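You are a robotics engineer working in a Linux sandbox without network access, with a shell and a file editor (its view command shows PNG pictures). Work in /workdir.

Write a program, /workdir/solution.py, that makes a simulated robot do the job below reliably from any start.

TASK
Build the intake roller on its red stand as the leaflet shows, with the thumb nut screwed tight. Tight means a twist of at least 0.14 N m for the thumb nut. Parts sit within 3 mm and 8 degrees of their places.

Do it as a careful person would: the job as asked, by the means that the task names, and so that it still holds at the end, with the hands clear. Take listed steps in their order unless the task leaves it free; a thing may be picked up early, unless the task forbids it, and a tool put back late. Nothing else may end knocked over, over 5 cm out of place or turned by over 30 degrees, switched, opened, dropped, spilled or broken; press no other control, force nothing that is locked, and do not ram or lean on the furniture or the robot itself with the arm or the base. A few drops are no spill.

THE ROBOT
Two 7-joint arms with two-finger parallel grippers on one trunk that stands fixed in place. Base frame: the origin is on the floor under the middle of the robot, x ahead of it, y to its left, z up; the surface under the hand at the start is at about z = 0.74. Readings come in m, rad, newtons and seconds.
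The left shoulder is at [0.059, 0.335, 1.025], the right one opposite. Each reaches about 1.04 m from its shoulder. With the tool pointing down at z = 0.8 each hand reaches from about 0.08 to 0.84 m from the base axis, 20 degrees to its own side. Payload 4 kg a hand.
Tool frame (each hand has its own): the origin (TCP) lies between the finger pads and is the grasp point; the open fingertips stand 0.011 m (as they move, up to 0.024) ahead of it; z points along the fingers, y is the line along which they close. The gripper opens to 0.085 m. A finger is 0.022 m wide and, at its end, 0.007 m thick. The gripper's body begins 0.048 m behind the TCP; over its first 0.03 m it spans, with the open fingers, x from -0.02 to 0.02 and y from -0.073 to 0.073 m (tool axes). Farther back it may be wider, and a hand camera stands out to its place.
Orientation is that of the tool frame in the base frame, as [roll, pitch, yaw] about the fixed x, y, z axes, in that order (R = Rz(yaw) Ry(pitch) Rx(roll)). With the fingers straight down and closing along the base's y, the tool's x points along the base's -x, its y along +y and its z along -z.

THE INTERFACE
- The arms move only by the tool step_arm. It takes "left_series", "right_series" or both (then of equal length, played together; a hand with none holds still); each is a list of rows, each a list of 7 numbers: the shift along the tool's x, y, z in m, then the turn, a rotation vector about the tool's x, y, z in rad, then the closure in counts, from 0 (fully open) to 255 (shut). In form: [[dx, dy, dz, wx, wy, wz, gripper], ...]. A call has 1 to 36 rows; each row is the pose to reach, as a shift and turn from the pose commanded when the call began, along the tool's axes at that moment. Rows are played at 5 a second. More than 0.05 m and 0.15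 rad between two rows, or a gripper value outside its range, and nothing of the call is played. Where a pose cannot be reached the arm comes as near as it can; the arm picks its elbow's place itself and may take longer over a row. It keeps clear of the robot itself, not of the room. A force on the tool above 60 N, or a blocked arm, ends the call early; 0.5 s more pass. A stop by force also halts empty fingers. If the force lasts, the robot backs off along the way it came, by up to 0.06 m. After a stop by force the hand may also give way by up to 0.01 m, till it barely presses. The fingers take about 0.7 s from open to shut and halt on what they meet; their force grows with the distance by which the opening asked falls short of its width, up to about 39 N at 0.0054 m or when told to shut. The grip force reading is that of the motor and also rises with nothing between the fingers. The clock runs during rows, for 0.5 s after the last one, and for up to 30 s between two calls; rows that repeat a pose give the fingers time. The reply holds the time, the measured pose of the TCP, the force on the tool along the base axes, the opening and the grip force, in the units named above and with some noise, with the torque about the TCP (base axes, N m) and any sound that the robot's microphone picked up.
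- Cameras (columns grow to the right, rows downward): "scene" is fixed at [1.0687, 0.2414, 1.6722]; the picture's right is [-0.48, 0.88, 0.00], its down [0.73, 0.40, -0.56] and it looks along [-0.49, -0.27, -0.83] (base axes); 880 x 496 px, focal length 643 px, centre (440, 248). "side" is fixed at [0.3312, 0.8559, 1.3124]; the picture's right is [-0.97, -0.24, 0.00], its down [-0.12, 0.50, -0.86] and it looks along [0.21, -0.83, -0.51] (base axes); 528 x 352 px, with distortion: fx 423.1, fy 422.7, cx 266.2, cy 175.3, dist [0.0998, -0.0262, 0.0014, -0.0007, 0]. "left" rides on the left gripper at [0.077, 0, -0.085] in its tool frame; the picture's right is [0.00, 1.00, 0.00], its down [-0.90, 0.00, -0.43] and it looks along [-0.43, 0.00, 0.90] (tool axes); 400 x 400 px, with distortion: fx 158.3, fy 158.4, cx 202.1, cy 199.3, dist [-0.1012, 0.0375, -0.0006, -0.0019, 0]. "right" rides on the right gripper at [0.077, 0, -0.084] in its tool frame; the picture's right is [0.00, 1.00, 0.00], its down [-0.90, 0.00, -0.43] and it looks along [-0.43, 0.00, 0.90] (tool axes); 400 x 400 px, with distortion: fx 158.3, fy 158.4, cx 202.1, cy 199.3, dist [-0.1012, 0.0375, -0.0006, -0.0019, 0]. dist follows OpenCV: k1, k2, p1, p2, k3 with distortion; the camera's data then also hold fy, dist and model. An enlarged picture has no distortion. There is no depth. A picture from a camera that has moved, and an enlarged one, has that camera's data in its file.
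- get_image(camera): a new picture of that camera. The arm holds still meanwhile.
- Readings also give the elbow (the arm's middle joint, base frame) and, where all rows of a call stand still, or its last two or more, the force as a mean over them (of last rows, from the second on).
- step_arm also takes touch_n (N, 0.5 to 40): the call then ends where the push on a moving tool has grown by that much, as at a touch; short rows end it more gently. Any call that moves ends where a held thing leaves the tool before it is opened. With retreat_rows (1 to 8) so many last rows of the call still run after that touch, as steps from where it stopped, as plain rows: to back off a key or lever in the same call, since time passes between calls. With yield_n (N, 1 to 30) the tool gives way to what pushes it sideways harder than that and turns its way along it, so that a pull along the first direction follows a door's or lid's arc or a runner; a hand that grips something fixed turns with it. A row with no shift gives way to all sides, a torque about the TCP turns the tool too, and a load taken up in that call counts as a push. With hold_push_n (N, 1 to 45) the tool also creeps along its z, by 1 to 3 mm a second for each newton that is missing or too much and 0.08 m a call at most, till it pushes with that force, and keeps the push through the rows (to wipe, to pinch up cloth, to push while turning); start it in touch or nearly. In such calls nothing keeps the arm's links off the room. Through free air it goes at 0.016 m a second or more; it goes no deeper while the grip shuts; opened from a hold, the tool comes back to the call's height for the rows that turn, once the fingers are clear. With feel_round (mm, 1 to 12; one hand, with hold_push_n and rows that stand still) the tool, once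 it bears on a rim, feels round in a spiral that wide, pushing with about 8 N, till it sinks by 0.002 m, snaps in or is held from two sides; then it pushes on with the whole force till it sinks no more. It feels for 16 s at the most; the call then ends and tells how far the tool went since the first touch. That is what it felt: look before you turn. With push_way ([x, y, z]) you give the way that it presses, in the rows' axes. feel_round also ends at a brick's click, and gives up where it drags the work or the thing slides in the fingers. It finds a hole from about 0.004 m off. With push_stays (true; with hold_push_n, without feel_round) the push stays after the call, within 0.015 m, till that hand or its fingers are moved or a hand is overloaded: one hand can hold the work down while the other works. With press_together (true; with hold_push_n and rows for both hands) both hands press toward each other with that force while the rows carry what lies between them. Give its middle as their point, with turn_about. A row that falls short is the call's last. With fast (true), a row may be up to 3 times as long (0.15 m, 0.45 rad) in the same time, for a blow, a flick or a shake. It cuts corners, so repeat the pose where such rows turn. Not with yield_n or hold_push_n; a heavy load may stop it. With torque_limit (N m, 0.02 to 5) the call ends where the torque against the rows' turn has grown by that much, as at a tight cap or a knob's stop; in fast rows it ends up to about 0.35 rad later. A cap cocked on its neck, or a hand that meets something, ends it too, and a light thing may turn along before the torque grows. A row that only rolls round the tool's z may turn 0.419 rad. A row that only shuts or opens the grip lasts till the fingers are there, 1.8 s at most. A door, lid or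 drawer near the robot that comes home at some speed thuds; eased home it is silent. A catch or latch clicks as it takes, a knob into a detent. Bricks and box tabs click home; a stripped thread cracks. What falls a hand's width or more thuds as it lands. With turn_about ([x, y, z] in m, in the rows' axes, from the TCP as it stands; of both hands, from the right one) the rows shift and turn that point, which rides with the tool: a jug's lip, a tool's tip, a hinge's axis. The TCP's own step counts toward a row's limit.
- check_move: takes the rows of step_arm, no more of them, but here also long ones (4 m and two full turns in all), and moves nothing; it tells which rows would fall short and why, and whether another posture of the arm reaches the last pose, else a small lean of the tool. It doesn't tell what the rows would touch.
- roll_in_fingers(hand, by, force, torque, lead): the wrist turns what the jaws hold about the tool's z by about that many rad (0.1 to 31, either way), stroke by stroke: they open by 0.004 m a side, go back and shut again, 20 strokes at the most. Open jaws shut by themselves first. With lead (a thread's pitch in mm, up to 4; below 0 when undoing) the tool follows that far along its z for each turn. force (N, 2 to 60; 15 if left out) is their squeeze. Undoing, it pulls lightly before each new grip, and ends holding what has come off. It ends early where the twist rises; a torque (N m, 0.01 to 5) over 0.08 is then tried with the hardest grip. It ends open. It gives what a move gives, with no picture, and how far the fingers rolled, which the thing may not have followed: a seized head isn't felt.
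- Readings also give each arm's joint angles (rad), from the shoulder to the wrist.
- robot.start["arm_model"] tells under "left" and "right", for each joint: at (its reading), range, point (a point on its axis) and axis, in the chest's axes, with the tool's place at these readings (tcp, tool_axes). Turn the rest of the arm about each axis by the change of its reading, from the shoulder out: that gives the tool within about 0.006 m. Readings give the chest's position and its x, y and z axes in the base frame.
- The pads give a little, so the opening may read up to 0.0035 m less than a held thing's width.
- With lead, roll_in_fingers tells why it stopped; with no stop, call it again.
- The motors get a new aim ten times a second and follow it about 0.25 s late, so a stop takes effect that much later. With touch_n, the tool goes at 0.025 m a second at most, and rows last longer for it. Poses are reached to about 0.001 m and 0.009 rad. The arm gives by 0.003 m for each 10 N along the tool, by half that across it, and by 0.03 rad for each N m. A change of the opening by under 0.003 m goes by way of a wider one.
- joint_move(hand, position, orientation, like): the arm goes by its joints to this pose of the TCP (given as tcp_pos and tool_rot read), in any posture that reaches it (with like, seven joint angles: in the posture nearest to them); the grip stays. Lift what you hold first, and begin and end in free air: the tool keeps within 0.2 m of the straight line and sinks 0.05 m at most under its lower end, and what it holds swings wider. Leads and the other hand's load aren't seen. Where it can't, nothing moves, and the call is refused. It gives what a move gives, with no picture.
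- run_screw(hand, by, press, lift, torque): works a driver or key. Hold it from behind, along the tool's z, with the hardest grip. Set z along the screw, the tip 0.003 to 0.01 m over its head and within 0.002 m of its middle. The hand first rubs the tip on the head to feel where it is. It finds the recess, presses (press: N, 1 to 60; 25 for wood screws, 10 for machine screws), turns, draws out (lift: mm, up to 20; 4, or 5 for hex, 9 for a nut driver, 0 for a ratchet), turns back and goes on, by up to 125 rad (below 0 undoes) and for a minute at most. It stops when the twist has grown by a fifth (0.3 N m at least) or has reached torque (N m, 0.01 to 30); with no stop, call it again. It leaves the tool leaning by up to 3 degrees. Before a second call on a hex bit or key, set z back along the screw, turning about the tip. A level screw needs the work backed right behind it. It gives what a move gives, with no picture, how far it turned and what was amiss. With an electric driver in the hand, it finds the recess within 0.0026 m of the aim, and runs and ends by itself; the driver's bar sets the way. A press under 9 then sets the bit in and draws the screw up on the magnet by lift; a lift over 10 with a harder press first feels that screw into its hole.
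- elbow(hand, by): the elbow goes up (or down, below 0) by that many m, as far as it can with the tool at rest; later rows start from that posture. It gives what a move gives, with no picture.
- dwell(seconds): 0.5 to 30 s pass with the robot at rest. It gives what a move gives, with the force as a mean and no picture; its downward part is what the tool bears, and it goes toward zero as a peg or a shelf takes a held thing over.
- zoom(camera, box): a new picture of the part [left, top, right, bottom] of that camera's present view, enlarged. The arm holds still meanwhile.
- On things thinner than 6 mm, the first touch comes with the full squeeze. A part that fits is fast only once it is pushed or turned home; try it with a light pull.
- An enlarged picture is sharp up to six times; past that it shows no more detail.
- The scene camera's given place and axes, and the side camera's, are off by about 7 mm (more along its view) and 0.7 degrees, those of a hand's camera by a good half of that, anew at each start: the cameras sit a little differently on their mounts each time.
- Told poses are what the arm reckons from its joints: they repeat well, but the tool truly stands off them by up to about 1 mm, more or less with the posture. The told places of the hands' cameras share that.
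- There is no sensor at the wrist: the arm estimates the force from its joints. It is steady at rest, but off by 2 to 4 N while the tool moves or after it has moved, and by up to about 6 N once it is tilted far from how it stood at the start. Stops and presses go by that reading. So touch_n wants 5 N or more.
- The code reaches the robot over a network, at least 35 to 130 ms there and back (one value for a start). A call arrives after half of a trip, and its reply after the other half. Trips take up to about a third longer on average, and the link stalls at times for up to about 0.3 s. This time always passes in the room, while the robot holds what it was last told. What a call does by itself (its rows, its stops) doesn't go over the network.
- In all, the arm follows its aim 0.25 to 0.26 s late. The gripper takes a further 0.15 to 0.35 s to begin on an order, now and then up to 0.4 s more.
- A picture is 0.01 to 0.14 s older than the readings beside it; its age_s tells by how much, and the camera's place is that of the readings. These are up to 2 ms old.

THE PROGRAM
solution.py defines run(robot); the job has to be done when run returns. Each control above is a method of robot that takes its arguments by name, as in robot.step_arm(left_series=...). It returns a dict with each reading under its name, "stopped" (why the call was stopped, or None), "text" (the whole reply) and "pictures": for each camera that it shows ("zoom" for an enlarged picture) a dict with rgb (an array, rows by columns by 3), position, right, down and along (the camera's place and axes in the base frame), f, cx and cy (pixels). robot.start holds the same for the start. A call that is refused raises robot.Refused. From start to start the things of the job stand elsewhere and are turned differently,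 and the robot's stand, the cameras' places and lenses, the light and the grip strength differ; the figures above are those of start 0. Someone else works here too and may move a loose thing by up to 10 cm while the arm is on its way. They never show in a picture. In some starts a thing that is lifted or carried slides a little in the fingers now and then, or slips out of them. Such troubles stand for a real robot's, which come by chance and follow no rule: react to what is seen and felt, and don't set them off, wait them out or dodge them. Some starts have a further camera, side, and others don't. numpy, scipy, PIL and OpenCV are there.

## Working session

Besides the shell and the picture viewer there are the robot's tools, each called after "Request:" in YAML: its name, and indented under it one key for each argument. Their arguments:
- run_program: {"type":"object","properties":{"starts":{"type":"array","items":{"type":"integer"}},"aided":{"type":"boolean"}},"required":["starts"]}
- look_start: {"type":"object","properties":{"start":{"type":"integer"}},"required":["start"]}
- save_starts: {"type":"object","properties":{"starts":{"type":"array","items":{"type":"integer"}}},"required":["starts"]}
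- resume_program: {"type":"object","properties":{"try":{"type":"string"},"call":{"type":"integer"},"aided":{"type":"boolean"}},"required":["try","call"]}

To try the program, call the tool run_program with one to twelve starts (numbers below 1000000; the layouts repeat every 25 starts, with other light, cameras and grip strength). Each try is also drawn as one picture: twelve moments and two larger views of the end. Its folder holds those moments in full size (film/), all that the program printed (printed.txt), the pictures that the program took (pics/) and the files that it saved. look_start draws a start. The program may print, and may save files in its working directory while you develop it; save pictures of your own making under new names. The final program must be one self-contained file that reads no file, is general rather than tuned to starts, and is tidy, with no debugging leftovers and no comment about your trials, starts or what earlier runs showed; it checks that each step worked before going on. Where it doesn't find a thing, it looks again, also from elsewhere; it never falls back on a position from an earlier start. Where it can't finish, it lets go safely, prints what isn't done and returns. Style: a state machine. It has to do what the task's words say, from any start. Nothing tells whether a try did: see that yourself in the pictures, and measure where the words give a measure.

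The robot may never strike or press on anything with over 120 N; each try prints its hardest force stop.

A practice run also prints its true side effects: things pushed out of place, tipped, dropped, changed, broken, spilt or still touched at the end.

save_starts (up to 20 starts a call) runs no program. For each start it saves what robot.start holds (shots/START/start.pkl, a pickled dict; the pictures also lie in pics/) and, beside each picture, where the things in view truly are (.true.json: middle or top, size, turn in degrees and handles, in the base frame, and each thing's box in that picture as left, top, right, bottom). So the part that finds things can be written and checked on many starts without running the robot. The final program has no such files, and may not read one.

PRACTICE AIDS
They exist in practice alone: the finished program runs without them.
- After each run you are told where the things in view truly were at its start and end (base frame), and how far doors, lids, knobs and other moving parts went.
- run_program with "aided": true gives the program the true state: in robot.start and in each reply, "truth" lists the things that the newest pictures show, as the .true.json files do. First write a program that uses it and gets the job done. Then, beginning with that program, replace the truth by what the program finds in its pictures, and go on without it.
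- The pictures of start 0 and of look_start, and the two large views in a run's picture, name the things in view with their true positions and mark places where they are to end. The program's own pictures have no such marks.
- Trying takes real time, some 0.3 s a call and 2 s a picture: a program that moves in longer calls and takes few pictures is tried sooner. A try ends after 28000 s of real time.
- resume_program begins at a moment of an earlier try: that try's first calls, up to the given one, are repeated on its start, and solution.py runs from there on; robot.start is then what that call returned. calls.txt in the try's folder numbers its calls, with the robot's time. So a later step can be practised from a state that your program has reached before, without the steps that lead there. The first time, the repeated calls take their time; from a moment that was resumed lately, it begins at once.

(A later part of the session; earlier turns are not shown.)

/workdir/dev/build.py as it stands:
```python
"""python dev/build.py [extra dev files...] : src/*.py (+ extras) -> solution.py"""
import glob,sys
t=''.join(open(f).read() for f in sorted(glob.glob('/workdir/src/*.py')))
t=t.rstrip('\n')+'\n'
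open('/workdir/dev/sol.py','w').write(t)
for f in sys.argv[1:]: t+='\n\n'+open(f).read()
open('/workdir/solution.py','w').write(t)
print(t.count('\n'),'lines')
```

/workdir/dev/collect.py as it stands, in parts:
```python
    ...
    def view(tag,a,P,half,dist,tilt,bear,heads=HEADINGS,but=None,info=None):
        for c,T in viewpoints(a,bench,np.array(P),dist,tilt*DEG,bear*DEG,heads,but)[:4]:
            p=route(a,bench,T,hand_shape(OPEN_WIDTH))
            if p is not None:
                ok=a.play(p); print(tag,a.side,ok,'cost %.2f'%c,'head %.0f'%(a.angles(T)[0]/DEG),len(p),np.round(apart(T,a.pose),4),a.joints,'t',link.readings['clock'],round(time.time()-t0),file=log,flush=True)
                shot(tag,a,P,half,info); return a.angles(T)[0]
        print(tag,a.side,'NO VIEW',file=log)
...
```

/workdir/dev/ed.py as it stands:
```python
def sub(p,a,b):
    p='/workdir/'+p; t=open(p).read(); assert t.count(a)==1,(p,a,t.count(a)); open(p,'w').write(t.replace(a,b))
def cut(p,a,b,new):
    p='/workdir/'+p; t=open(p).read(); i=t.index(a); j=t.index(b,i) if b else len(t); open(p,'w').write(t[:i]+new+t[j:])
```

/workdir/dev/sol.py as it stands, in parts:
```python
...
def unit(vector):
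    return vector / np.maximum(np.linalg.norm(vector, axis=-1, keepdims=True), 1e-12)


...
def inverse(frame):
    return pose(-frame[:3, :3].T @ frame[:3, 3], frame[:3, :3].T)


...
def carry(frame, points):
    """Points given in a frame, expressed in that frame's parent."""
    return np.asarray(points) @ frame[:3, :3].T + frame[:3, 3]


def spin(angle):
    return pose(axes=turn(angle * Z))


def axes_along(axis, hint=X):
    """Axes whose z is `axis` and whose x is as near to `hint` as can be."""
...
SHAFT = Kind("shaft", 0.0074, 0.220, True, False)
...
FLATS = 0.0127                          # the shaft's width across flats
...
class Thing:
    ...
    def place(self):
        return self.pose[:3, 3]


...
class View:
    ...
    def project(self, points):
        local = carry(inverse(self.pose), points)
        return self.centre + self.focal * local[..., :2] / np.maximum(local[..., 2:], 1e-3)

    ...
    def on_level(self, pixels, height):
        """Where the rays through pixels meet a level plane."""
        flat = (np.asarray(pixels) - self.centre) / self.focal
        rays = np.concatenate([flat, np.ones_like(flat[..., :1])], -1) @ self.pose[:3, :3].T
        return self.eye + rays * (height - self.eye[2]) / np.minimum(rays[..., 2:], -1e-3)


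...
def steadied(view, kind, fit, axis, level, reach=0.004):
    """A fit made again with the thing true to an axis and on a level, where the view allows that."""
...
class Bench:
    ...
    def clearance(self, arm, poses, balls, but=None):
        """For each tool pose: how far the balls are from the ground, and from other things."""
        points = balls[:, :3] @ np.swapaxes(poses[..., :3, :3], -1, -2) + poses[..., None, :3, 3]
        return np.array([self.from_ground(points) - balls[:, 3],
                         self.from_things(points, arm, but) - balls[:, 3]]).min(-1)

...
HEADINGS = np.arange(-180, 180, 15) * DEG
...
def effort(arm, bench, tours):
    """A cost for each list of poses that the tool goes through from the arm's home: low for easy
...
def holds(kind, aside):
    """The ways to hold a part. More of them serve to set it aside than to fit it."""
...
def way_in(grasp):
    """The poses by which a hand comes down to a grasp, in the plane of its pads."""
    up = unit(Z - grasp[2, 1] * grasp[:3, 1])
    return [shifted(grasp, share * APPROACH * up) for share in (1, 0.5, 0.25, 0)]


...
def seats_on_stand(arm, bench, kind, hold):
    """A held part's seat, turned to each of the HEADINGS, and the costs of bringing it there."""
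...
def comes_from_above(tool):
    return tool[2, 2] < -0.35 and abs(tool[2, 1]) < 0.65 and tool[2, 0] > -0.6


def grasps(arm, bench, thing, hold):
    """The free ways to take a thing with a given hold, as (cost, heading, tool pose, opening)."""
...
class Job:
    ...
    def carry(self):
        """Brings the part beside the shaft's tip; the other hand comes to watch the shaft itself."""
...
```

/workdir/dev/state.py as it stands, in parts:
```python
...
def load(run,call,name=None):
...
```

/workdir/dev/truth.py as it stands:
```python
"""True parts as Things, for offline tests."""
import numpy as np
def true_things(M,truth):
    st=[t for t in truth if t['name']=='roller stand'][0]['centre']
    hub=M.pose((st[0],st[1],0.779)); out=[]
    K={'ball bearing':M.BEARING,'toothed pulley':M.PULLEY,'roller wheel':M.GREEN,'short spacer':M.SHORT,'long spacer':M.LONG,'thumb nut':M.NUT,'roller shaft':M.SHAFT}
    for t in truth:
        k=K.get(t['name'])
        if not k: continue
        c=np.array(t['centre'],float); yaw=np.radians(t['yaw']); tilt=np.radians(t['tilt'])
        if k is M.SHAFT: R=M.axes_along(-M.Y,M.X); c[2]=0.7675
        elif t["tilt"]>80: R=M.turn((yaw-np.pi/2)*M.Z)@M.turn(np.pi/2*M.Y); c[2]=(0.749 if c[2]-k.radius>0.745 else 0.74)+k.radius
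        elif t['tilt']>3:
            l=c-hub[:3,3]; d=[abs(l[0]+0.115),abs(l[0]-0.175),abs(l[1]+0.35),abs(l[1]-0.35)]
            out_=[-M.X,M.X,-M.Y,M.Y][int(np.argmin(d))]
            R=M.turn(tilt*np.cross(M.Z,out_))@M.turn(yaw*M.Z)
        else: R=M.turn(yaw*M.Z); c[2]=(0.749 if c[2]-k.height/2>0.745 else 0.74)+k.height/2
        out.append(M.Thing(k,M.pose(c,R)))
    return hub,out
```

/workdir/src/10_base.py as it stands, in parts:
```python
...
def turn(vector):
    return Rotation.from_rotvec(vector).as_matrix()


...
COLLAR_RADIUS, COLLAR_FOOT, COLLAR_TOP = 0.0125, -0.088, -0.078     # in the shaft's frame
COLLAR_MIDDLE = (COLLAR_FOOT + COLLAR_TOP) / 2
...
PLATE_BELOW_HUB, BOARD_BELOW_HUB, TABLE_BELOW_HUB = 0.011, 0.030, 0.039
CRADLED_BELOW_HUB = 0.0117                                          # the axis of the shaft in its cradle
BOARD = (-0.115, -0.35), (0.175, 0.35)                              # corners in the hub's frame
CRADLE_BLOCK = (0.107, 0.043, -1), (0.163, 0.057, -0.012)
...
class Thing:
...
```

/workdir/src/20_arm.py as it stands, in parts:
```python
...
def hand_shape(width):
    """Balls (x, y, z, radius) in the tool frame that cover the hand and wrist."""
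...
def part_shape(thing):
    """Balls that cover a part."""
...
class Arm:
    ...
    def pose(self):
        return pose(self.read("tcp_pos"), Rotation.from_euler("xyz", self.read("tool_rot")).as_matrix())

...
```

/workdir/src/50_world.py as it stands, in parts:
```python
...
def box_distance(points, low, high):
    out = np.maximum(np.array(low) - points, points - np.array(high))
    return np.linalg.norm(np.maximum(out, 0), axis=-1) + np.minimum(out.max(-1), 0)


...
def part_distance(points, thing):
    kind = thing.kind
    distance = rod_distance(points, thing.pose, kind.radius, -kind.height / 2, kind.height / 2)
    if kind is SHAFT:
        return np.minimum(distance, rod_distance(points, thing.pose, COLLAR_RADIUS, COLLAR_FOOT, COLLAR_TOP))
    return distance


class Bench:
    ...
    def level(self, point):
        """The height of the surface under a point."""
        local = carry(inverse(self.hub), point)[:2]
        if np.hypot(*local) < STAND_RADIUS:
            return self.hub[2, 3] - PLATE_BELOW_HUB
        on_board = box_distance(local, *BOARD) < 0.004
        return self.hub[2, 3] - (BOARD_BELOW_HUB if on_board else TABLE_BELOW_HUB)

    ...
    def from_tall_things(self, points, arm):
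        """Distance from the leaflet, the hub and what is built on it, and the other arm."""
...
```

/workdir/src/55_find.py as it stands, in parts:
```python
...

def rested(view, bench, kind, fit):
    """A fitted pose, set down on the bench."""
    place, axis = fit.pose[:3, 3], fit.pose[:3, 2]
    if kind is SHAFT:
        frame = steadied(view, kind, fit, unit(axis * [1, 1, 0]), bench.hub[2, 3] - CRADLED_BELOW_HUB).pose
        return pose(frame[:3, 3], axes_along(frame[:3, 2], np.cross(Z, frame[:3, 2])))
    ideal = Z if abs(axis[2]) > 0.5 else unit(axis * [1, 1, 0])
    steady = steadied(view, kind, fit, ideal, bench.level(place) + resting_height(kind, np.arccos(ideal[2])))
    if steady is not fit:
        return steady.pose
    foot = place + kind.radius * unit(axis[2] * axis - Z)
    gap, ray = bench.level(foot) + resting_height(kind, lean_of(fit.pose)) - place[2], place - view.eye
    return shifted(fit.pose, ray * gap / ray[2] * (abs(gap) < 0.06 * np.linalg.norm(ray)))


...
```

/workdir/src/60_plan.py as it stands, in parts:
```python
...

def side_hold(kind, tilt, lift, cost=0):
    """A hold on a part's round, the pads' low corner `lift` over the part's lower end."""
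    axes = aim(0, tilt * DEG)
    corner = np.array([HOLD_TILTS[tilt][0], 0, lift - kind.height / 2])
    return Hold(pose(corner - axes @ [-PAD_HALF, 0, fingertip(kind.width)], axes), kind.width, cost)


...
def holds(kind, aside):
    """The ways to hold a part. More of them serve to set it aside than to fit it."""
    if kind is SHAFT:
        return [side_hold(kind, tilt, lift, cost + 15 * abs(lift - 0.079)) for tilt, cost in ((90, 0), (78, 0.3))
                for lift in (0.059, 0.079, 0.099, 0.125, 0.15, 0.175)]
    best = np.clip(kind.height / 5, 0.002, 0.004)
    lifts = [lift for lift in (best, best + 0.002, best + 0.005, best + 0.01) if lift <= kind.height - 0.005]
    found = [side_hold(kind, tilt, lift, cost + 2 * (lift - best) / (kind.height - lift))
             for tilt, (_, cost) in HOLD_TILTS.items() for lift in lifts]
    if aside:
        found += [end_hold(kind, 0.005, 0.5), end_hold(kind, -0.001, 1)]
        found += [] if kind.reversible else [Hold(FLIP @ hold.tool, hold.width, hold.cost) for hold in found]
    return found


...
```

View /workdir/runs/022_start4/film.png

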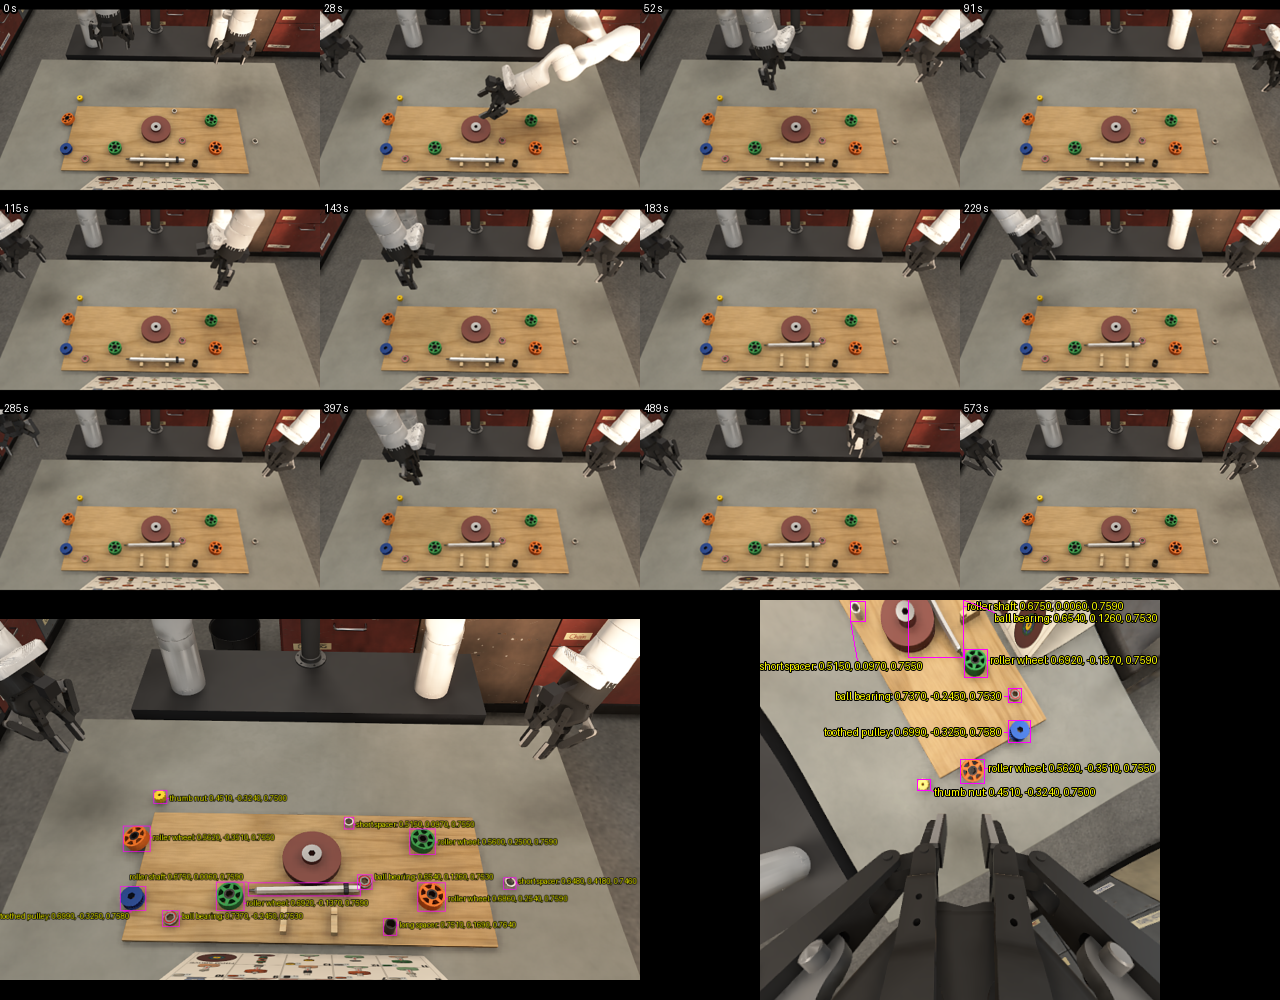

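```bash
cd /workdir && grep -E "^(CHOOSE|APPROACH|TROUBLE|  fit .* shaft e 0.[6-9])" runs/022_start4/log.txt | cut -c1-140; grep -E "^(CHOOSE|APPROACH|TROUBLE|  fit .* shaft e 0.[6-9])" runs/022_start16/log.txt | cut -c1-140;  grep -E "^(CHOOSE|APPROACH|TROUBLE|  fit .* shaft e 0.[6-9])" runs/022_start20/log.txt | cut -c1-140 | head -30
```

```text
  fit v27 shaft e 0.82 c 0.60 s 74 [742.,19.7,760.6] lean 90.8
  fit v27 shaft e 0.81 c 0.57 s 70 [739.1,20.1,767.5] lean 90.0
CHOOSE shaft real 219 call 103 
APPROACH shaft real 222 call 103 left cost 2.0 tilt 90 head -90>-90 open 29
  fit v63 shaft e 0.79 c 0.33 s 72 [741.1,24.4,765.7] lean 87.8
  fit v83 shaft e 0.74 c 0.78 s 92 [675.5,4.2,756.6] lean 91.2
  fit v83 shaft e 0.66 c 0.73 s 74 [671.4,7.8,767.5] lean 90.0
CHOOSE shaft real 365 call 174 
TROUBLE the shaft cannot be gripped where it lies
  fit v127 shaft e 0.76 c 0.80 s 111 [674.9,6.4,759.6] lean 91.9
CHOOSE shaft real 537 call 247 
APPROACH shaft real 539 call 247 right cost 6.3 tilt 90 head -89>60 open 29
  fit v171 shaft e 0.73 c 0.14 s 70 [675.6,7.5,755.6] lean 92.4
  fit v171 shaft e 0.65 c 0.07 s 52 [675.5,-7.,767.5] lean 90.0
CHOOSE shaft real 551 call 253 
TROUBLE the shaft cannot be gripped where it lies
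  fit v189 shaft e 0.80 c 0.77 s 75 [676.3,5.6,751.6] lean 91.4
  fit v189 shaft e 0.77 c 0.73 s 67 [672.2,7.4,767.5] lean 90.0
CHOOSE shaft real 692 call 309 
APPROACH shaft real 696 call 309 left cost 2.4 tilt 90 head -89>-90 open 29
  fit v218 shaft e 0.76 c 0.37 s 75 [675.5,1.9,758.7] lean 92.8
CHOOSE shaft real 704 call 314 
TROUBLE the shaft cannot be gripped where it lies
  fit v236 shaft e 0.74 c 0.76 s 92 [675.2,5.,757.2] lean 91.5
  fit v236 shaft e 0.64 c 0.74 s 71 [671.4,7.7,767.5] lean 90.0
CHOOSE shaft real 811 call 372 
TROUBLE the shaft cannot be gripped where it lies
  fit v284 shaft e 0.76 c 0.79 s 109 [675.5,5.9,758.8] lean 91.7
CHOOSE shaft real 944 call 443 
APPROACH shaft real 946 call 443 right cost 6.6 tilt 90 head -89>60 open 29
  fit v325 shaft e 0.75 c 0.20 s 74 [675.4,7.7,754.4] lean 92.9
  fit v325 shaft e 0.64 c 0.08 s 50 [675.4,-7.4,767.5] lean 90.0
  fit v23 shaft e 0.80 c 0.67 s 72 [742.4,-29.9,760.2] lean 90.9
  fit v23 shaft e 0.79 c 0.64 s 67 [739.5,-29.5,767.] lean 90.0
CHOOSE shaft real 225 call 102 
APPROACH shaft real 229 call 102 left cost 2.2 tilt 78 head -90>-90 open 21
  fit v62 shaft e 0.85 c 0.28 s 59 [739.5,-35.7,768.2] lean 90.7
  fit v62 shaft e 0.80 c 0.30 s 51 [740.,-40.4,767.] lean 90.0
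  fit v78 shaft e 0.73 c 0.81 s 88 [677.4,-62.2,757.3] lean 91.7
  fit v78 shaft e 0.60 c 0.75 s 61 [673.1,-59.2,767.] lean 90.0
CHOOSE shaft real 436 call 189 
APPROACH shaft real 436 call 189 right cost 7.1 tilt 90 head -101>60 open 21
  fit v125 shaft e 0.79 c 0.33 s 80 [676.8,-61.9,755.5] lean 92.5
  fit v125 shaft e 0.68 c 0.28 s 55 [674.6,-73.5,767.] lean 90.0
CHOOSE shaft real 448 call 196 
TROUBLE the shaft cannot be gripped where it lies
  fit v146 shaft e 0.72 c 0.71 s 87 [674.3,-59.6,761.5] lean 93.0
CHOOSE shaft real 660 call 273 
TROUBLE the shaft cannot be gripped where it lies
  fit v205 shaft e 0.82 c 0.68 s 76 [677.8,-62.5,753.5] lean 91.1
  fit v205 shaft e 0.79 c 0.65 s 68 [673.7,-60.4,767.] lean 90.0
CHOOSE shaft real 788 call 332 
APPROACH shaft real 791 call 332 left cost 3.0 tilt 90 head -101>-90 open 29
  fit v240 shaft e 0.76 c 0.26 s 72 [675.5,-67.2,760.] lean 92.2
CHOOSE shaft real 799 call 337 
APPROACH shaft real 802 call 338 right cost 7.0 tilt 90 head -100>60 open 29
  fit v242 shaft e 0.78 c 0.41 s 80 [676.9,-61.9,755.7] lean 92.3
  fit v242 shaft e 0.64 c 0.35 s 51 [674.9,-73.2,767.] lean 90.0
CHOOSE shaft real 813 call 346 
TROUBLE the shaft cannot be gripped where it lies
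  fit v260 shaft e 0.74 c 0.77 s 90 [678.5,-63.5,754.7] lean 91.3
  fit v260 shaft e 0.63 c 0.73 s 67 [673.,-58.7,767.] lean 90.0
CHOOSE shaft real 960 call 420 
TROUBLE the shaft cannot be gripped where it lies
  fit v40 shaft e 0.80 c 0.67 s 77 [781.7,71.,779.4] lean 87.5
  fit v40 shaft e 0.67 c 0.69 s 54 [787.8,70.4,767.4] lean 90.0
CHOOSE shaft real 235 call 104 
APPROACH shaft real 243 call 104 left cost 1.3 tilt 78 head -90>-90 open 29
  fit v65 shaft e 0.84 c 0.32 s 65 [789.4,70.5,768.1] lean 88.1
  fit v65 shaft e 0.64 c 0.33 s 42 [789.2,69.3,767.4] lean 90.0
  fit v85 shaft e 0.74 c 0.75 s 105 [720.8,15.2,757.5] lean 91.7
  fit v85 shaft e 0.60 c 0.67 s 62 [715.2,19.1,767.4] lean 90.0
CHOOSE shaft real 414 call 181 
APPROACH shaft real 415 call 181 right cost 8.7 tilt 90 head -96>60 open 29
  fit v117 shaft e 0.75 c 0.35 s 74 [722.,16.5,756.2] lean 91.8
  fit v117 shaft e 0.65 c 0.34 s 52 [720.4,4.,767.4] lean 90.0
CHOOSE shaft real 425 call 187 
TROUBLE the shaft cannot be gripped where it lies
  fit v149 shaft e 0.72 c 0.75 s 90 [723.1,13.7,754.8] lean 91.0
  fit v149 shaft e 0.62 c 0.69 s 63 [713.6,19.,767.4] lean 90.0
CHOOSE shaft real 610 call 259 
TROUBLE the shaft cannot be gripped where it lies
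  fit v196 shaft e 0.80 c 0.78 s 73 [720.3,14.7,757.4] lean 88.3
  fit v196 shaft e 0.74 c 0.77 s 66 [716.4,18.,767.4] lean 90.0
CHOOSE shaft real 765 call 317 
APPROACH shaft real 770 call 317 left cost 2.1 tilt 90 head -98>-90 open 29
  fit v227 shaft e 0.75 c 0.32 s 67 [718.9,10.5,761.4] lean 91.9
  fit v227 shaft e 0.63 c 0.31 s 45 [714.9,4.7,767.4] lean 90.0
  fit v229 shaft e 0.66 c 0.24 s 19 [653.6,65.9,904.3] lean 0.2
  fit v230 shaft e 0.65 c 0.93 s 28 [654.7,69.5,866.4] lean 0.2
CHOOSE thumb nut real 807 call 341 
APPROACH thumb nut real 812 call 343 right cost 0.3 tilt 54 head 78>75 open 41
CHOOSE thumb nut real 933 call 412 
APPROACH thumb nut real 934 call 412 right cost 0.3 tilt 54 head 92>75 open 41
```

```bash
cd /workdir && python dev/build.py >/dev/null && cat > /tmp/w/s1.py <<'E'
import sys; sys.path.insert(0,'/workdir/dev')
from state import *
for run,call in (('022_start4',247),('022_start16',189),('022_start20',181)):
    job=load(run,call,'choose'); b=job.bench
    sh=[t for t in b.loose if t.kind is SHAFT][0]
    ax=unit(sh.pose[:3,2]*[1,1,0]); ax=unit(ax-0.032*Z)
    sh.pose=pose((*sh.place[:2],b.hub[2,3]-0.03+0.0098),axes_along(ax,np.cross(Z,ax)))
    print(run,carry(inverse(b.hub),sh.place),ax)
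    for a in job.arms:
        for h in holds(SHAFT,False):
            opts=grasps(a,b,sh,h)
            g=[sh.pose@spin(hd)@h.tool for hd in HEADINGS]; g=[x for x in g if comes_from_above(x)]
            g=min(g,key=lambda x:x[2,2])
            c=[b.clearance(a,g,hand_shape(w),sh)*1000 for w in (FLATS,FLATS+.008,FLATS+.016)]
            seats,pl=seats_on_stand(a,b,SHAFT,h)
            print(' ',a.side,'hold z %.3f cost %.1f'%(h.tool[2,3]+.11,h.cost),len(opts),'min %.1f'%min([o[0] for o in opts] or [99]),'place %.1f'%pl.min(),'reach',effort(a,b,[way_in(g)[::3]]).round(1),np.round(c,1).tolist())
E
python -W ignore /tmp/w/s1.py
```

```text
022_start4 [ 0.07  -0.013 -0.02 ] [ 0.015 -0.999 -0.032]
  left hold z 0.070 cost 0.3 0 min 99.0 place 1.7 reach [0.3] [[-7.8, 19.4], [-8.6, 15.6], [-9.7, 11.8]]
  left hold z 0.090 cost 0.0 0 min 99.0 place 1.2 reach [0.3] [[-9.4, 22.2], [-9.2, 19.9], [-11.5, 18.3]]
  left hold z 0.110 cost 0.3 0 min 99.0 place 0.9 reach [0.7] [[-9.3, 22.5], [-9.5, 20.2], [-11.7, 18.5]]
  left hold z 0.136 cost 0.7 0 min 99.0 place 0.6 reach [1.3] [[-1.8, 17.3], [-5.2, 13.3], [-8.5, 9.3]]
  left hold z 0.161 cost 1.1 2 min 3.3 place 0.4 reach [2.4] [[1.3, 17.2], [1.5, 13.3], [2.0, 9.3]]
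  left hold z 0.186 cost 1.4 2 min 3.7 place 0.2 reach [inf] [[0.5, 27.0], [0.7, 24.7], [1.2, 22.8]]
  left hold z 0.075 cost 0.6 0 min 99.0 place 0.4 reach [1.3] [[-8.0, 19.8], [-11.8, 16.0], [-11.3, 12.5]]
  left hold z 0.095 cost 0.3 0 min 99.0 place 0.2 reach [2.1] [[-9.6, 21.1], [-12.4, 18.4], [-11.9, 16.4]]
  left hold z 0.115 cost 0.6 0 min 99.0 place 0.2 reach [inf] [[-8.0, 23.5], [-10.4, 20.7], [-11.7, 18.3]]
  left hold z 0.141 cost 1.0 0 min 99.0 place 0.2 reach [inf] [[-1.1, 17.2], [-4.4, 13.2], [-7.6, 9.2]]
  left hold z 0.166 cost 1.4 0 min 99.0 place 0.2 reach [inf] [[-1.7, 17.2], [-1.5, 13.2], [-1.0, 9.2]]
  left hold z 0.191 cost 1.7 0 min 99.0 place 0.2 reach [inf] [[-2.5, 20.4], [-2.3, 20.4], [-1.8, 20.8]]
  right hold z 0.070 cost 0.3 0 min 99.0 place 2.1 reach [1.7] [[-7.8, 19.4], [-8.6, 15.6], [-9.7, 11.8]]
  right hold z 0.090 cost 0.0 0 min 99.0 place 1.5 reach [1.2] [[-9.4, 22.2], [-9.2, 19.9], [-11.5, 18.3]]
  right hold z 0.110 cost 0.3 0 min 99.0 place 1.1 reach [0.8] [[-9.3, 22.5], [-9.5, 20.2], [-11.7, 18.5]]
  right hold z 0.136 cost 0.7 0 min 99.0 place 0.6 reach [0.6] [[-1.8, 17.3], [-5.2, 13.3], [-8.5, 9.3]]
  right hold z 0.161 cost 1.1 2 min 3.3 place 0.4 reach [0.6] [[1.3, 17.2], [1.5, 13.3], [2.0, 9.3]]
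  right hold z 0.186 cost 1.4 2 min 3.7 place 0.3 reach [0.6] [[0.5, 27.0], [0.7, 24.7], [1.2, 22.8]]
  right hold z 0.075 cost 0.6 0 min 99.0 place 0.4 reach [0.6] [[-8.0, 19.8], [-11.8, 16.0], [-11.3, 12.5]]
  right hold z 0.095 cost 0.3 0 min 99.0 place 0.3 reach [0.6] [[-9.6, 21.1], [-12.4, 18.4], [-11.9, 16.4]]
  right hold z 0.115 cost 0.6 0 min 99.0 place 0.2 reach [0.6] [[-8.0, 23.5], [-10.4, 20.7], [-11.7, 18.3]]
  right hold z 0.141 cost 1.0 0 min 99.0 place 0.2 reach [0.6] [[-1.1, 17.2], [-4.4, 13.2], [-7.6, 9.2]]
  right hold z 0.166 cost 1.4 0 min 99.0 place 0.2 reach [0.5] [[-1.7, 17.2], [-1.5, 13.2], [-1.0, 9.2]]
  right hold z 0.191 cost 1.7 0 min 99.0 place 0.2 reach [0.5] [[-2.5, 20.4], [-2.3, 20.4], [-1.8, 20.8]]
022_start16 [ 0.072 -0.032 -0.02 ] [-0.182 -0.983 -0.032]
  left hold z 0.070 cost 0.3 0 min 99.0 place 2.0 reach [1.9] [[-1.4, 29.2], [-5.3, 26.4], [-8.0, 24.0]]
  left hold z 0.090 cost 0.0 0 min 99.0 place 1.5 reach [inf] [[-2.3, 21.3], [-6.3, 18.3], [-8.7, 15.8]]
  left hold z 0.110 cost 0.3 0 min 99.0 place 1.1 reach [inf] [[-1.9, 17.3], [-5.9, 13.4], [-8.6, 9.7]]
  left hold z 0.136 cost 0.7 1 min 3.5 place 0.6 reach [inf] [[2.1, 10.2], [2.3, 8.1], [-0.2, 6.7]]
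  left hold z 0.161 cost 1.1 0 min 99.0 place 0.4 reach [inf] [[1.3, 1.2], [1.5, -2.3], [2.0, -5.5]]
  left hold z 0.186 cost 1.4 0 min 99.0 place 0.3 reach [inf] [[0.5, 3.3], [0.7, 0.2], [1.2, -2.2]]
  left hold z 0.075 cost 0.6 0 min 99.0 place 0.4 reach [inf] [[-1.5, 25.7], [-5.5, 22.6], [-9.4, 20.0]]
  left hold z 0.095 cost 0.3 0 min 99.0 place 0.3 reach [inf] [[-2.4, 19.5], [-6.4, 16.1], [-9.3, 13.1]]
  left hold z 0.115 cost 0.6 0 min 99.0 place 0.2 reach [inf] [[-1.7, 16.8], [-5.7, 12.8], [-7.3, 8.9]]
  left hold z 0.141 cost 1.0 0 min 99.0 place 0.2 reach [inf] [[-0.9, 7.8], [-0.7, 5.5], [-0.2, 3.8]]
  left hold z 0.166 cost 1.4 0 min 99.0 place 0.2 reach [inf] [[-1.7, 0.5], [-1.5, -2.7], [-1.0, -6.3]]
  left hold z 0.191 cost 1.7 0 min 99.0 place 0.2 reach [inf] [[-2.5, 4.1], [-2.3, 1.2], [-1.8, -0.9]]
  right hold z 0.070 cost 0.3 0 min 99.0 place 1.8 reach [0.6] [[-1.4, 29.2], [-5.3, 26.4], [-8.0, 24.0]]
  right hold z 0.090 cost 0.0 0 min 99.0 place 1.3 reach [0.6] [[-2.3, 21.3], [-6.3, 18.3], [-8.7, 15.8]]
  right hold z 0.110 cost 0.3 0 min 99.0 place 0.9 reach [0.6] [[-1.9, 17.3], [-5.9, 13.4], [-8.6, 9.7]]
  right hold z 0.136 cost 0.7 1 min 3.5 place 0.6 reach [0.6] [[2.1, 10.2], [2.3, 8.1], [-0.2, 6.7]]
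  right hold z 0.161 cost 1.1 0 min 99.0 place 0.4 reach [0.6] [[1.3, 1.2], [1.5, -2.3], [2.0, -5.5]]
  right hold z 0.186 cost 1.4 0 min 99.0 place 0.2 reach [0.6] [[0.5, 3.3], [0.7, 0.2], [1.2, -2.2]]
  right hold z 0.075 cost 0.6 0 min 99.0 place 0.4 reach [0.6] [[-1.5, 25.7], [-5.5, 22.6], [-9.4, 20.0]]
  right hold z 0.095 cost 0.3 0 min 99.0 place 0.2 reach [0.6] [[-2.4, 19.5], [-6.4, 16.1], [-9.3, 13.1]]
  right hold z 0.115 cost 0.6 0 min 99.0 place 0.2 reach [0.6] [[-1.7, 16.8], [-5.7, 12.8], [-7.3, 8.9]]
  right hold z 0.141 cost 1.0 0 min 99.0 place 0.2 reach [0.6] [[-0.9, 7.8], [-0.7, 5.5], [-0.2, 3.8]]
  right hold z 0.166 cost 1.4 0 min 99.0 place 0.2 reach [0.5] [[-1.7, 0.5], [-1.5, -2.7], [-1.0, -6.3]]
  right hold z 0.191 cost 1.7 0 min 99.0 place 0.2 reach [0.5] [[-2.5, 4.1], [-2.3, 1.2], [-1.8, -0.9]]
022_start20 [ 0.066 -0.055 -0.02 ] [-0.107 -0.994 -0.032]
  left hold z 0.070 cost 0.3 0 min 99.0 place 2.1 reach [2.] [[-7.5, 23.7], [-8.2, 20.4], [-9.5, 17.5]]
  left hold z 0.090 cost 0.0 0 min 99.0 place 1.5 reach [inf] [[-5.1, 20.3], [-8.5, 16.3], [-8.0, 12.5]]
  left hold z 0.110 cost 0.3 1 min 4.2 place 1.1 reach [inf] [[3.0, 20.3], [0.6, 16.4], [-2.6, 12.4]]
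  left hold z 0.136 cost 0.7 2 min 3.0 place 0.6 reach [inf] [[2.1, 27.5], [2.3, 24.5], [2.8, 21.8]]
  left hold z 0.161 cost 1.1 2 min 3.3 place 0.4 reach [inf] [[1.3, 47.3], [1.5, 45.7], [2.0, 44.3]]
  left hold z 0.186 cost 1.4 2 min 3.7 place 0.2 reach [inf] [[0.5, 33.5], [0.7, 32.7], [1.2, 32.3]]
  left hold z 0.075 cost 0.6 0 min 99.0 place 0.4 reach [inf] [[-6.9, 22.1], [-9.2, 18.5], [-11.3, 15.1]]
  left hold z 0.095 cost 0.3 0 min 99.0 place 0.2 reach [inf] [[-4.7, 20.0], [-7.2, 16.0], [-7.2, 12.1]]
  left hold z 0.115 cost 0.6 0 min 99.0 place 0.2 reach [inf] [[-0.1, 20.5], [0.1, 16.5], [-1.6, 12.5]]
  left hold z 0.141 cost 1.0 0 min 99.0 place 0.2 reach [inf] [[-0.9, 28.3], [-0.7, 25.4], [-0.2, 23.0]]
  left hold z 0.166 cost 1.4 0 min 99.0 place 0.2 reach [inf] [[-1.7, 46.4], [-1.5, 45.6], [-1.0, 45.0]]
  left hold z 0.191 cost 1.7 0 min 99.0 place 0.2 reach [inf] [[-2.5, 24.6], [-2.3, 23.7], [-1.8, 23.1]]
  right hold z 0.070 cost 0.3 0 min 99.0 place 2.1 reach [inf] [[-7.5, 23.7], [-8.2, 20.4], [-9.5, 17.5]]
  right hold z 0.090 cost 0.0 0 min 99.0 place 1.6 reach [inf] [[-5.1, 20.3], [-8.5, 16.3], [-8.0, 12.5]]
  right hold z 0.110 cost 0.3 1 min 4.2 place 1.2 reach [inf] [[3.0, 20.3], [0.6, 16.4], [-2.6, 12.4]]
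  right hold z 0.136 cost 0.7 2 min 3.0 place 0.8 reach [2.6] [[2.1, 27.5], [2.3, 24.5], [2.8, 21.8]]
  right hold z 0.161 cost 1.1 2 min 3.3 place 0.6 reach [1.5] [[1.3, 47.3], [1.5, 45.7], [2.0, 44.3]]
  right hold z 0.186 cost 1.4 2 min 3.7 place 0.4 reach [1.] [[0.5, 33.5], [0.7, 32.7], [1.2, 32.3]]
  right hold z 0.075 cost 0.6 0 min 99.0 place 0.5 reach [2.3] [[-6.9, 22.1], [-9.2, 18.5], [-11.3, 15.1]]
  right hold z 0.095 cost 0.3 0 min 99.0 place 0.4 reach [1.6] [[-4.7, 20.0], [-7.2, 16.0], [-7.2, 12.1]]
  right hold z 0.115 cost 0.6 0 min 99.0 place 0.2 reach [1.1] [[-0.1, 20.5], [0.1, 16.5], [-1.6, 12.5]]
  right hold z 0.141 cost 1.0 0 min 99.0 place 0.2 reach [0.6] [[-0.9, 28.3], [-0.7, 25.4], [-0.2, 23.0]]
  right hold z 0.166 cost 1.4 0 min 99.0 place 0.2 reach [0.6] [[-1.7, 46.4], [-1.5, 45.6], [-1.0, 45.0]]
  right hold z 0.191 cost 1.7 0 min 99.0 place 0.2 reach [0.6] [[-2.5, 24.6], [-2.3, 23.7], [-1.8, 23.1]]
```

```bash
cd /workdir && cat /tmp/w/p2.py dev/fake.py
```

```text
# planning + routes: python p2.py lay 0 1 2 | drop first last [kinds]
import sys,time,os; os.environ['OMP_NUM_THREADS']=os.environ['OPENBLAS_NUM_THREADS']='1'; sys.path.insert(0,'/workdir/dev')
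import sol as M, numpy as np
from sol import *
from fake import Fake
from truth import true_things
from state import put
from multiprocessing import Pool
np.set_printoptions(precision=2,suppress=True,linewidth=200)
def setup(s):
    f=Fake(s,M); j=Job(f)
    for a in j.arms: put(a,a.home,a.home_joints,0.06)
    j.bench.hub,j.bench.loose=true_things(M,f.start['truth']); j.go_home=lambda a:None
    return j
def go(j,a,stops,tag):
    r=route(a,j.bench,stops)
    if r is None: raise Trouble('route '+tag)
    q,sl,_=a.linkage.follow(a.joints,np.concatenate([r,a.through([stops[0],*stops])])[None]); put(a,stops[-1],q[0])
def step(j):
    b=j.bench; k=b.wanted[0]; out=''
    for t in b.loose:
        if k in(GREEN,ORANGE) and t.kind in(GREEN,ORANGE): t.kind=k if not any(u.kind is k for u in b.loose if u is not t) or t.kind is k else t.kind
    for n in range(5):
        for a in j.arms: put(a,a.home,a.home_joints,0.06); a.load=None
        try:
            if j.choose() is State.SURVEY: return 'unseen'
        except Trouble: return out+'NONE'
        p=j.plan; a=p.arm; out+='%s%s%.1f t%.0f '%('ASIDE-'*p.aside,a.side[0],p.cost,np.arccos(-p.held[2,2])/DEG)
        try:
            put(a,a.goal,None,p.opening); go(j,a,way_in(p.grasp)[::3],'in')
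            b.loose.remove(p.thing); a.load=Thing(k,p.held); up=shifted(p.grasp,APPROACH*Z)
            put(a,up,a.linkage.follow(a.joints,a.line(p.grasp,up)[None])[0][0],k.width); tool=p.seat@inverse(p.held)
            go(j,a,[shifted(tool,APPROACH*Z),tool] if p.aside else way_on(b,k,tool,p.seat),'on')
        except Trouble as e:
            out+='!%s '%e; j.bad_grasps.append(p.grasp)
            if p.thing not in b.loose: b.loose.append(p.thing)
            continue
        a.load=None; put(a,a.goal,None,release_width(k))
        if p.aside: b.loose.append(Thing(k,p.seat)); out+='lean%.0f '%(lean_of(p.seat)/DEG); continue
        b.built.append(Thing(k,b.seat(k))); j.bad_grasps=[]
        if route(a,b,[a.home]) is None: out+='!home'
        return out
    return out+'FAILED'
def lay(s):
    j=setup(s); row=[]; t0=time.time()
    for k in LEAFLET_ORDER:
        n=len(j.bench.built); r=step(j)
        if len(j.bench.built)==n: j.bench.built.append(Thing(k,j.bench.seat(k)))
        if not re.fullmatch(r'[lr][0-2]\.\d t\d+ ',r): row.append(k.name+' '+r)
    print(s,'%.0fs'%(time.time()-t0),' | '.join(row),flush=True)
import re
def drop(seed):
    g=np.random.default_rng(seed); j=setup(seed%25); b=j.bench; t0=time.time()
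    i=int(g.choice(PICK)); k=LEAFLET_ORDER[i]
    for kk in LEAFLET_ORDER[:i+1]:
        c=[t for t in b.loose if t.kind is (GREEN if kk is ORANGE else kk)]
        if c: was=c[0].place; b.loose.remove(c[0])
        if len(b.built)<i: b.built.append(Thing(kk,b.seat(kk)))
    for t in b.loose:
        if t.kind is k or k in(GREEN,ORANGE) and t.kind is GREEN: t.kind=Kind('other',t.kind.radius,t.kind.height,False)
    while True:
        p=was+g.random()*(b.hub[:3,3]-was)+g.normal(0,0.07,3); h=g.random()*2*np.pi
        lean=np.pi/2 if k is SHAFT else g.choice([0,np.pi/2,np.pi] if k is NUT else [0,np.pi/2,np.pi/2] if k in(LONG,SHORT) else [0,0,0,np.pi/2])
        p[2]=b.level(p)+(0.0105 if k is SHAFT else resting_height(k,lean)); R=turn(h*Z)@turn(lean*Y)@turn(np.pi/2*Z*(k is SHAFT))
        t=Thing(k,pose(p,R)); S=part_shape(t)
        if b.from_things(S[:,:3],j.arms[0]).min()>0.002+S[:,3].min() and b.from_ground(S[:,:3]).min()>-0.001 and 0.3<p[0]<0.9 and (k is not SHAFT or (b.from_ground(S[:,:3])-S[:,3]).min()>-0.003): break
    b.loose.append(t); r=step(j)
    print(seed,'%.0fs'%(time.time()-t0),k.name,i,(p-b.hub[:3,3])[:2],'lean %.0f head %.0f:'%(lean/DEG,h/DEG),r,flush=True)
PICK=[int(x) for x in sys.argv[4].split(',')] if sys.argv[1]=='drop' and len(sys.argv)>4 else list(range(12))
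if sys.argv[1]=='lay': Pool(2).map(lay,map(int,sys.argv[2:]),1)
else: Pool(2).map(drop,range(int(sys.argv[2]),int(sys.argv[3])),1)
"""Kinematic stand-in for the robot, to test planning offline."""
import pickle,json,glob,sys,numpy as np
from scipy.spatial.transform import Rotation as Rot
class Fake:
    class Refused(Exception): pass
    def __init__(s,start,M):
        s.M=M; s.start=pickle.load(open(f'/workdir/shots/{start}/start.pkl','rb'))
        T={}
        for f in glob.glob(f'/workdir/shots/{start}/pics/*.true.json'):
            for t in json.load(open(f))['things']: T[(t['name'],tuple(t['centre']))]=t
        s.start['truth']=list(T.values())
        l=M.Link(s); s.arms={k:M.Arm(l,k) for k in ('left','right')}
        s.q={k:a.joints for k,a in s.arms.items()}; s.T={k:a.pose for k,a in s.arms.items()}; s.w={k:0.0852 for k in s.arms}; s.clock=0
    def reply(s,text=''):
        r=dict(stopped=None,text=text,pictures={},clock=round(s.clock,1))
        for k in s.T:
            r[k+'_tcp_pos']=s.T[k][:3,3].copy(); r[k+'_tool_rot']=Rot.from_matrix(s.T[k][:3,:3]).as_euler('xyz'); r[k+'_joint angles']=s.q[k].round(3); r[k+'_width']=s.w[k]
        return r
    def step_arm(s,left_series=None,right_series=None,**kw):
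        text=''
        for k,rows in (('left',left_series),('right',right_series)):
            if rows is None: continue
            assert 1<=len(rows)<=36
            P=np.array([s.T[k]]+[s.T[k]@s.M.pose(r[:3],s.M.turn(r[3:6])) for r in rows])
            for a,b in zip(P,P[1:]):
                d,t=s.M.apart(a,b)
                if d>0.05 or t>0.15: raise s.Refused(f'row too long {d} {t}')
            q,sl,_=s.arms[k].linkage.follow(s.q[k],P[None,1:])
            if sl[0]<0: text+=f'{k} hand out of reach'
            s.q[k]=q[0]; s.T[k]=P[-1]; s.w[k]=0.0852-rows[-1][6]*0.000334; n=len(rows)
        s.clock+=0.6+0.2*n
        return s.reply(text)
    def zoom(s,camera,box):
        assert all(0<=b<=400 for b in box),box
        C=s.T[camera]@s.arms[camera].mount; k=400/(box[2]-box[0])
        return dict(stopped=None,text='',pictures={'zoom':dict(rgb=np.zeros((4,4,3),np.uint8),position=C[:3,3],right=C[:3,0],down=C[:3,1],along=C[:3,2],f=158*k,cx=(202-box[0])*k,cy=(199-box[1])*k)})
```

```bash
cd /workdir && python - <<'E'
import sys; sys.path.insert(0,'dev')
from ed import sub,cut
sub('src/10_base.py','''CRADLED_BELOW_HUB = 0.0117                                          # the axis of the shaft in its cradle
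''','''NOTCH_BELOW_HUB = 0.018                                             # where the cradle bears the shaft
''')
sub('src/50_world.py','''        on_board = box_distance''','''        if box_distance(np.array([local[0], abs(local[1]), -0.5]), *CRADLE_BLOCK) < 0:
            return self.hub[2, 3] - NOTCH_BELOW_HUB
        on_board = box_distance''')
sub('src/55_find.py','''def rested(view''','''def shaft_at_rest(bench, frame):
    """The axis, and the height of the middle, with which the shaft lies lowest under a pose."""
    along, slopes = np.linspace(-0.103, 0.092, 40), np.linspace(-0.2, 0.2, 101)
    floors = [bench.level(point) for point in carry(frame, along[:, None] * Z)]
    floors += np.where(abs(along - COLLAR_MIDDLE) < 0.006, COLLAR_RADIUS, FLATS / 2)
    heights = (floors - slopes[:, None] * along).max(1)
    return unit(unit(frame[:3, 2] * [1, 1, 0]) + slopes[heights.argmin()] * Z), heights.min()


def rested(view''')
sub('src/55_find.py','''        frame = steadied(view, kind, fit, unit(axis * [1, 1, 0]), bench.hub[2, 3] - CRADLED_BELOW_HUB).pose
        return pose(frame[:3, 3], axes_along(frame[:3, 2], np.cross(Z, frame[:3, 2])))
''','''        ideal, level = shaft_at_rest(bench, fit.pose)
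        steady = steadied(view, kind, fit, ideal, level)
        if steady is not fit:
            place, axis = steady.pose[:3, 3], steady.pose[:3, 2]
        elif abs(place[2] - level) < 0.005:
            place, axis = view.on_level(view.project(place), level), ideal
        return pose(place, axes_along(axis, np.cross(Z, axis)))
''')
sub('src/60_plan.py','''def side_hold(kind, tilt, lift, cost=0):''','''def side_hold(kind, tilt, lift, cost=0, shallower=0):''')
sub('src/60_plan.py','''HOLD_TILTS[tilt][0], 0, lift''','''HOLD_TILTS[tilt][0] - shallower, 0, lift''')
sub('src/60_plan.py','''        return [side_hold(kind, tilt, lift, cost + 15 * abs(lift - 0.079)) for tilt, cost in ((90, 0), (78, 0.3))
                for lift in (0.059, 0.079, 0.099, 0.125, 0.15, 0.175)]
''','''        return [side_hold(kind, tilt, lift, cost + 15 * abs(lift - 0.079), shallower)
                for tilt, shallower, cost in ((90, 0, 0), (78, 0, 0.3), (90, 0.003, 1.5))
                for lift in np.arange(0.039, 0.19, 0.02)]
''')
sub('/tmp/w/p2.py','''        t=Thing(k,pose(p,R)); S=part_shape(t)
''','''        if k is SHAFT:
            if seed%2: h=g.normal(-np.pi/2,0.3); p[:2]=was[:2]+g.random()*(b.hub[:2,3]-was[:2])+g.normal(0,0.02,2)
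            ax,p[2]=shaft_at_rest(b,pose(p,turn(h*Z)@turn(lean*Y))); R=axes_along(ax,np.cross(Z,ax))
        t=Thing(k,pose(p,R)); S=part_shape(t)
        if k is SHAFT and b.from_tall_things(S[:,:3],j.arms[0]).min()>0.008 and min(part_distance(S[:,:3],o).min() for o in b.loose)>0.008: break
        if k is SHAFT: continue
''')
E
python dev/build.py >/dev/null; time python -W ignore /tmp/w/p2.py drop 0 80 0 2>&1 | cut -c1-150
```

```text
1 5s shaft 0 [0.04 0.04] lean 90 head 10: l1.9 t78 
0 8s shaft 0 [0.04 0.04] lean 90 head 293: l1.9 t78 
2 9s shaft 0 [0.07 0.09] lean 90 head 14: l5.3 t78 
3 7s shaft 0 [ 0.04 -0.02] lean 90 head 105: r2.2 t78 
5 6s shaft 0 [-0.04 -0.07] lean 90 head 323: r5.9 t90 
4 10s shaft 0 [-0.    0.12] lean 90 head 219: l5.2 t90 
6 6s shaft 0 [0.02 0.05] lean 90 head 31: l2.1 t78 
7 6s shaft 0 [-0.03 -0.03] lean 90 head 356: r1.7 t78 
9 7s shaft 0 [0.04 0.02] lean 90 head 157: r2.3 t78 
8 12s shaft 0 [ 0.03 -0.11] lean 90 head 6: l5.7 t90 
10 8s shaft 0 [-0.03 -0.02] lean 90 head 298: l2.5 t90 
11 7s shaft 0 [ 0.05 -0.  ] lean 90 head 224: l1.7 t78 
13 8s shaft 0 [-0.01  0.09] lean 90 head 198: l5.1 t78 
12 8s shaft 0 [ 0.02 -0.03] lean 90 head 23: r2.4 t90 
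14 7s shaft 0 [0.03 0.02] lean 90 head 108: r2.5 t90 
15 9s shaft 0 [ 0.1 -0.1] lean 90 head 206: l5.6 t90 
16 10s shaft 0 [ 0.05 -0.01] lean 90 head 239: l2.4 t78 
17 8s shaft 0 [ 0.04 -0.04] lean 90 head 77: r1.8 t78 
19 7s shaft 0 [0.05 0.02] lean 90 head 257: l1.9 t78 
18 10s shaft 0 [0.   0.05] lean 90 head 349: l2.5 t78 
20 6s shaft 0 [ 0.07 -0.05] lean 90 head 89: l6.1 t90 
21 8s shaft 0 [ 0.09 -0.06] lean 90 head 94: r5.4 t78 
22 11s shaft 0 [ 0.   -0.09] lean 90 head 165: r4.9 t78 
23 6s shaft 0 [ 0.04 -0.02] lean 90 head 109: r1.8 t78 
25 11s shaft 0 [-0.09 -0.1 ] lean 90 head 145: l3.2 t78 
24 11s shaft 0 [-0.01 -0.15] lean 90 head 329: r5.1 t78 
26 9s shaft 0 [ 0.06 -0.02] lean 90 head 63: r2.6 t90 
27 9s shaft 0 [0.03 0.03] lean 90 head 277: r2.8 t78 
28 5s shaft 0 [-0.05 -0.03] lean 90 head 337: r1.3 t78 
29 6s shaft 0 [ 0.02 -0.08] lean 90 head 348: r6.0 t90 
30 7s shaft 0 [ 0.03 -0.05] lean 90 head 63: r1.8 t78 
31 6s shaft 0 [-0.02  0.05] lean 90 head 140: r2.2 t90 
32 8s shaft 0 [0.05 0.01] lean 90 head 84: r2.4 t90 
33 10s shaft 0 [ 0.03 -0.04] lean 90 head 68: l2.4 t78 
34 6s shaft 0 [0.05 0.18] lean 90 head 174: l5.0 t78 
35 6s shaft 0 [ 0.04 -0.  ] lean 90 head 293: l2.5 t90 
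36 8s shaft 0 [-0.   -0.04] lean 90 head 178: l2.5 t90 
37 8s shaft 0 [0.09 0.08] lean 90 head 255: r5.3 t78 
39 3s shaft 0 [-0.07 -0.01] lean 90 head 263: l6.0 t90 
38 6s shaft 0 [-0.03  0.05] lean 90 head 84: r2.0 t78 
40 9s shaft 0 [ 0.05 -0.02] lean 90 head 97: r2.2 t78 
41 11s shaft 0 [ 0.07 -0.06] lean 90 head 57: r5.8 t90 
42 6s shaft 0 [ 0.01 -0.04] lean 90 head 169: r2.3 t78 
43 7s shaft 0 [ 0.09 -0.04] lean 90 head 211: r7.1 t78 
44 6s shaft 0 [ 0.02 -0.05] lean 90 head 258: l2.3 t78 
45 9s shaft 0 [ 0.01 -0.05] lean 90 head 347: r2.3 t78 
46 10s shaft 0 [ 0.1  -0.14] lean 90 head 324: r5.3 t78 
47 9s shaft 0 [ 0.04 -0.03] lean 90 head 65: r2.6 t90 
49 5s shaft 0 [ 0.04 -0.02] lean 90 head 14: r2.1 t90 
48 10s shaft 0 [-0.01  0.1 ] lean 90 head 210: r5.0 t78 
51 6s shaft 0 [-0.04  0.01] lean 90 head 283: l2.5 t78 
50 10s shaft 0 [ 0.05 -0.21] lean 90 head 161: r5.1 t78 
52 7s shaft 0 [ 0.05 -0.02] lean 90 head 26: l2.2 t90 
53 9s shaft 0 [ 0.17 -0.09] lean 90 head 265: r6.0 t90 
54 10s shaft 0 [-0.11 -0.02] lean 90 head 277: l3.7 t90 
55 9s shaft 0 [-0.05  0.15] lean 90 head 177: r2.5 t90 
56 10s shaft 0 [0.06 0.13] lean 90 head 196: r4.8 t78 
57 11s shaft 0 [ 0.06 -0.09] lean 90 head 190: r5.0 t78 
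58 11s shaft 0 [ 0.1  -0.15] lean 90 head 304: r6.3 t90 
59 6s shaft 0 [-0.03  0.05] lean 90 head 170: l2.0 t78 
61 7s shaft 0 [ 0.02 -0.03] lean 90 head 42: l2.6 t90 
60 10s shaft 0 [0.14 0.12] lean 90 head 115: l5.4 t78 
63 6s shaft 0 [-0.05  0.04] lean 90 head 104: r2.0 t78 
62 11s shaft 0 [-0.01 -0.14] lean 90 head 8: r5.0 t78 
65 5s shaft 0 [-0.06  0.06] lean 90 head 265: l5.6 t90 
64 10s shaft 0 [ 0.01 -0.09] lean 90 head 346: r5.5 t90 
66 7s shaft 0 [-0.03 -0.03] lean 90 head 306: r2.3 t78 
67 6s shaft 0 [0.09 0.09] lean 90 head 349: l6.0 t90 
68 6s shaft 0 [0.04 0.02] lean 90 head 64: r2.2 t90 
69 10s shaft 0 [0.08 0.19] lean 90 head 172: l5.2 t78 
70 11s shaft 0 [ 0.02 -0.12] lean 90 head 29: l5.8 t90 
71 8s shaft 0 [-0.03 -0.05] lean 90 head 158: r1.9 t90 
72 6s shaft 0 [-0.02 -0.02] lean 90 head 322: r2.2 t78 
73 5s shaft 0 [ 0.01 -0.06] lean 90 head 64: r1.7 t78 
74 5s shaft 0 [0.03 0.05] lean 90 head 203: l1.4 t78 
75 4s shaft 0 [0.06 0.07] lean 90 head 5: l5.9 t90 
76 9s shaft 0 [ 0.01 -0.05] lean 90 head 8: r2.4 t78 
77 9s shaft 0 [-0.01  0.19] lean 90 head 115: l5.2 t78 
78 7s shaft 0 [-0.05  0.01] lean 90 head 118: r2.6 t78 
79 7s shaft 0 [-0.04  0.03] lean 90 head 31: l1.8 t78 Traceback (most recent call last):
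  File "<stdin>", line 37, in <module>
  File "/workdir/dev/ed.py", line 2, in sub
    p='/workdir/'+p; t=open(p).read(); assert t.count(a)==1,(p,a,t.count(a)); open(p,'w').write(t.replace(a,b))
                       ~~~~^^^
FileNotFoundError: [Errno 2] No such file or directory: '/workdir//tmp/w/p2.py'

real	5m18.323s
user	10m20.482s
sys	0m9.069s
```

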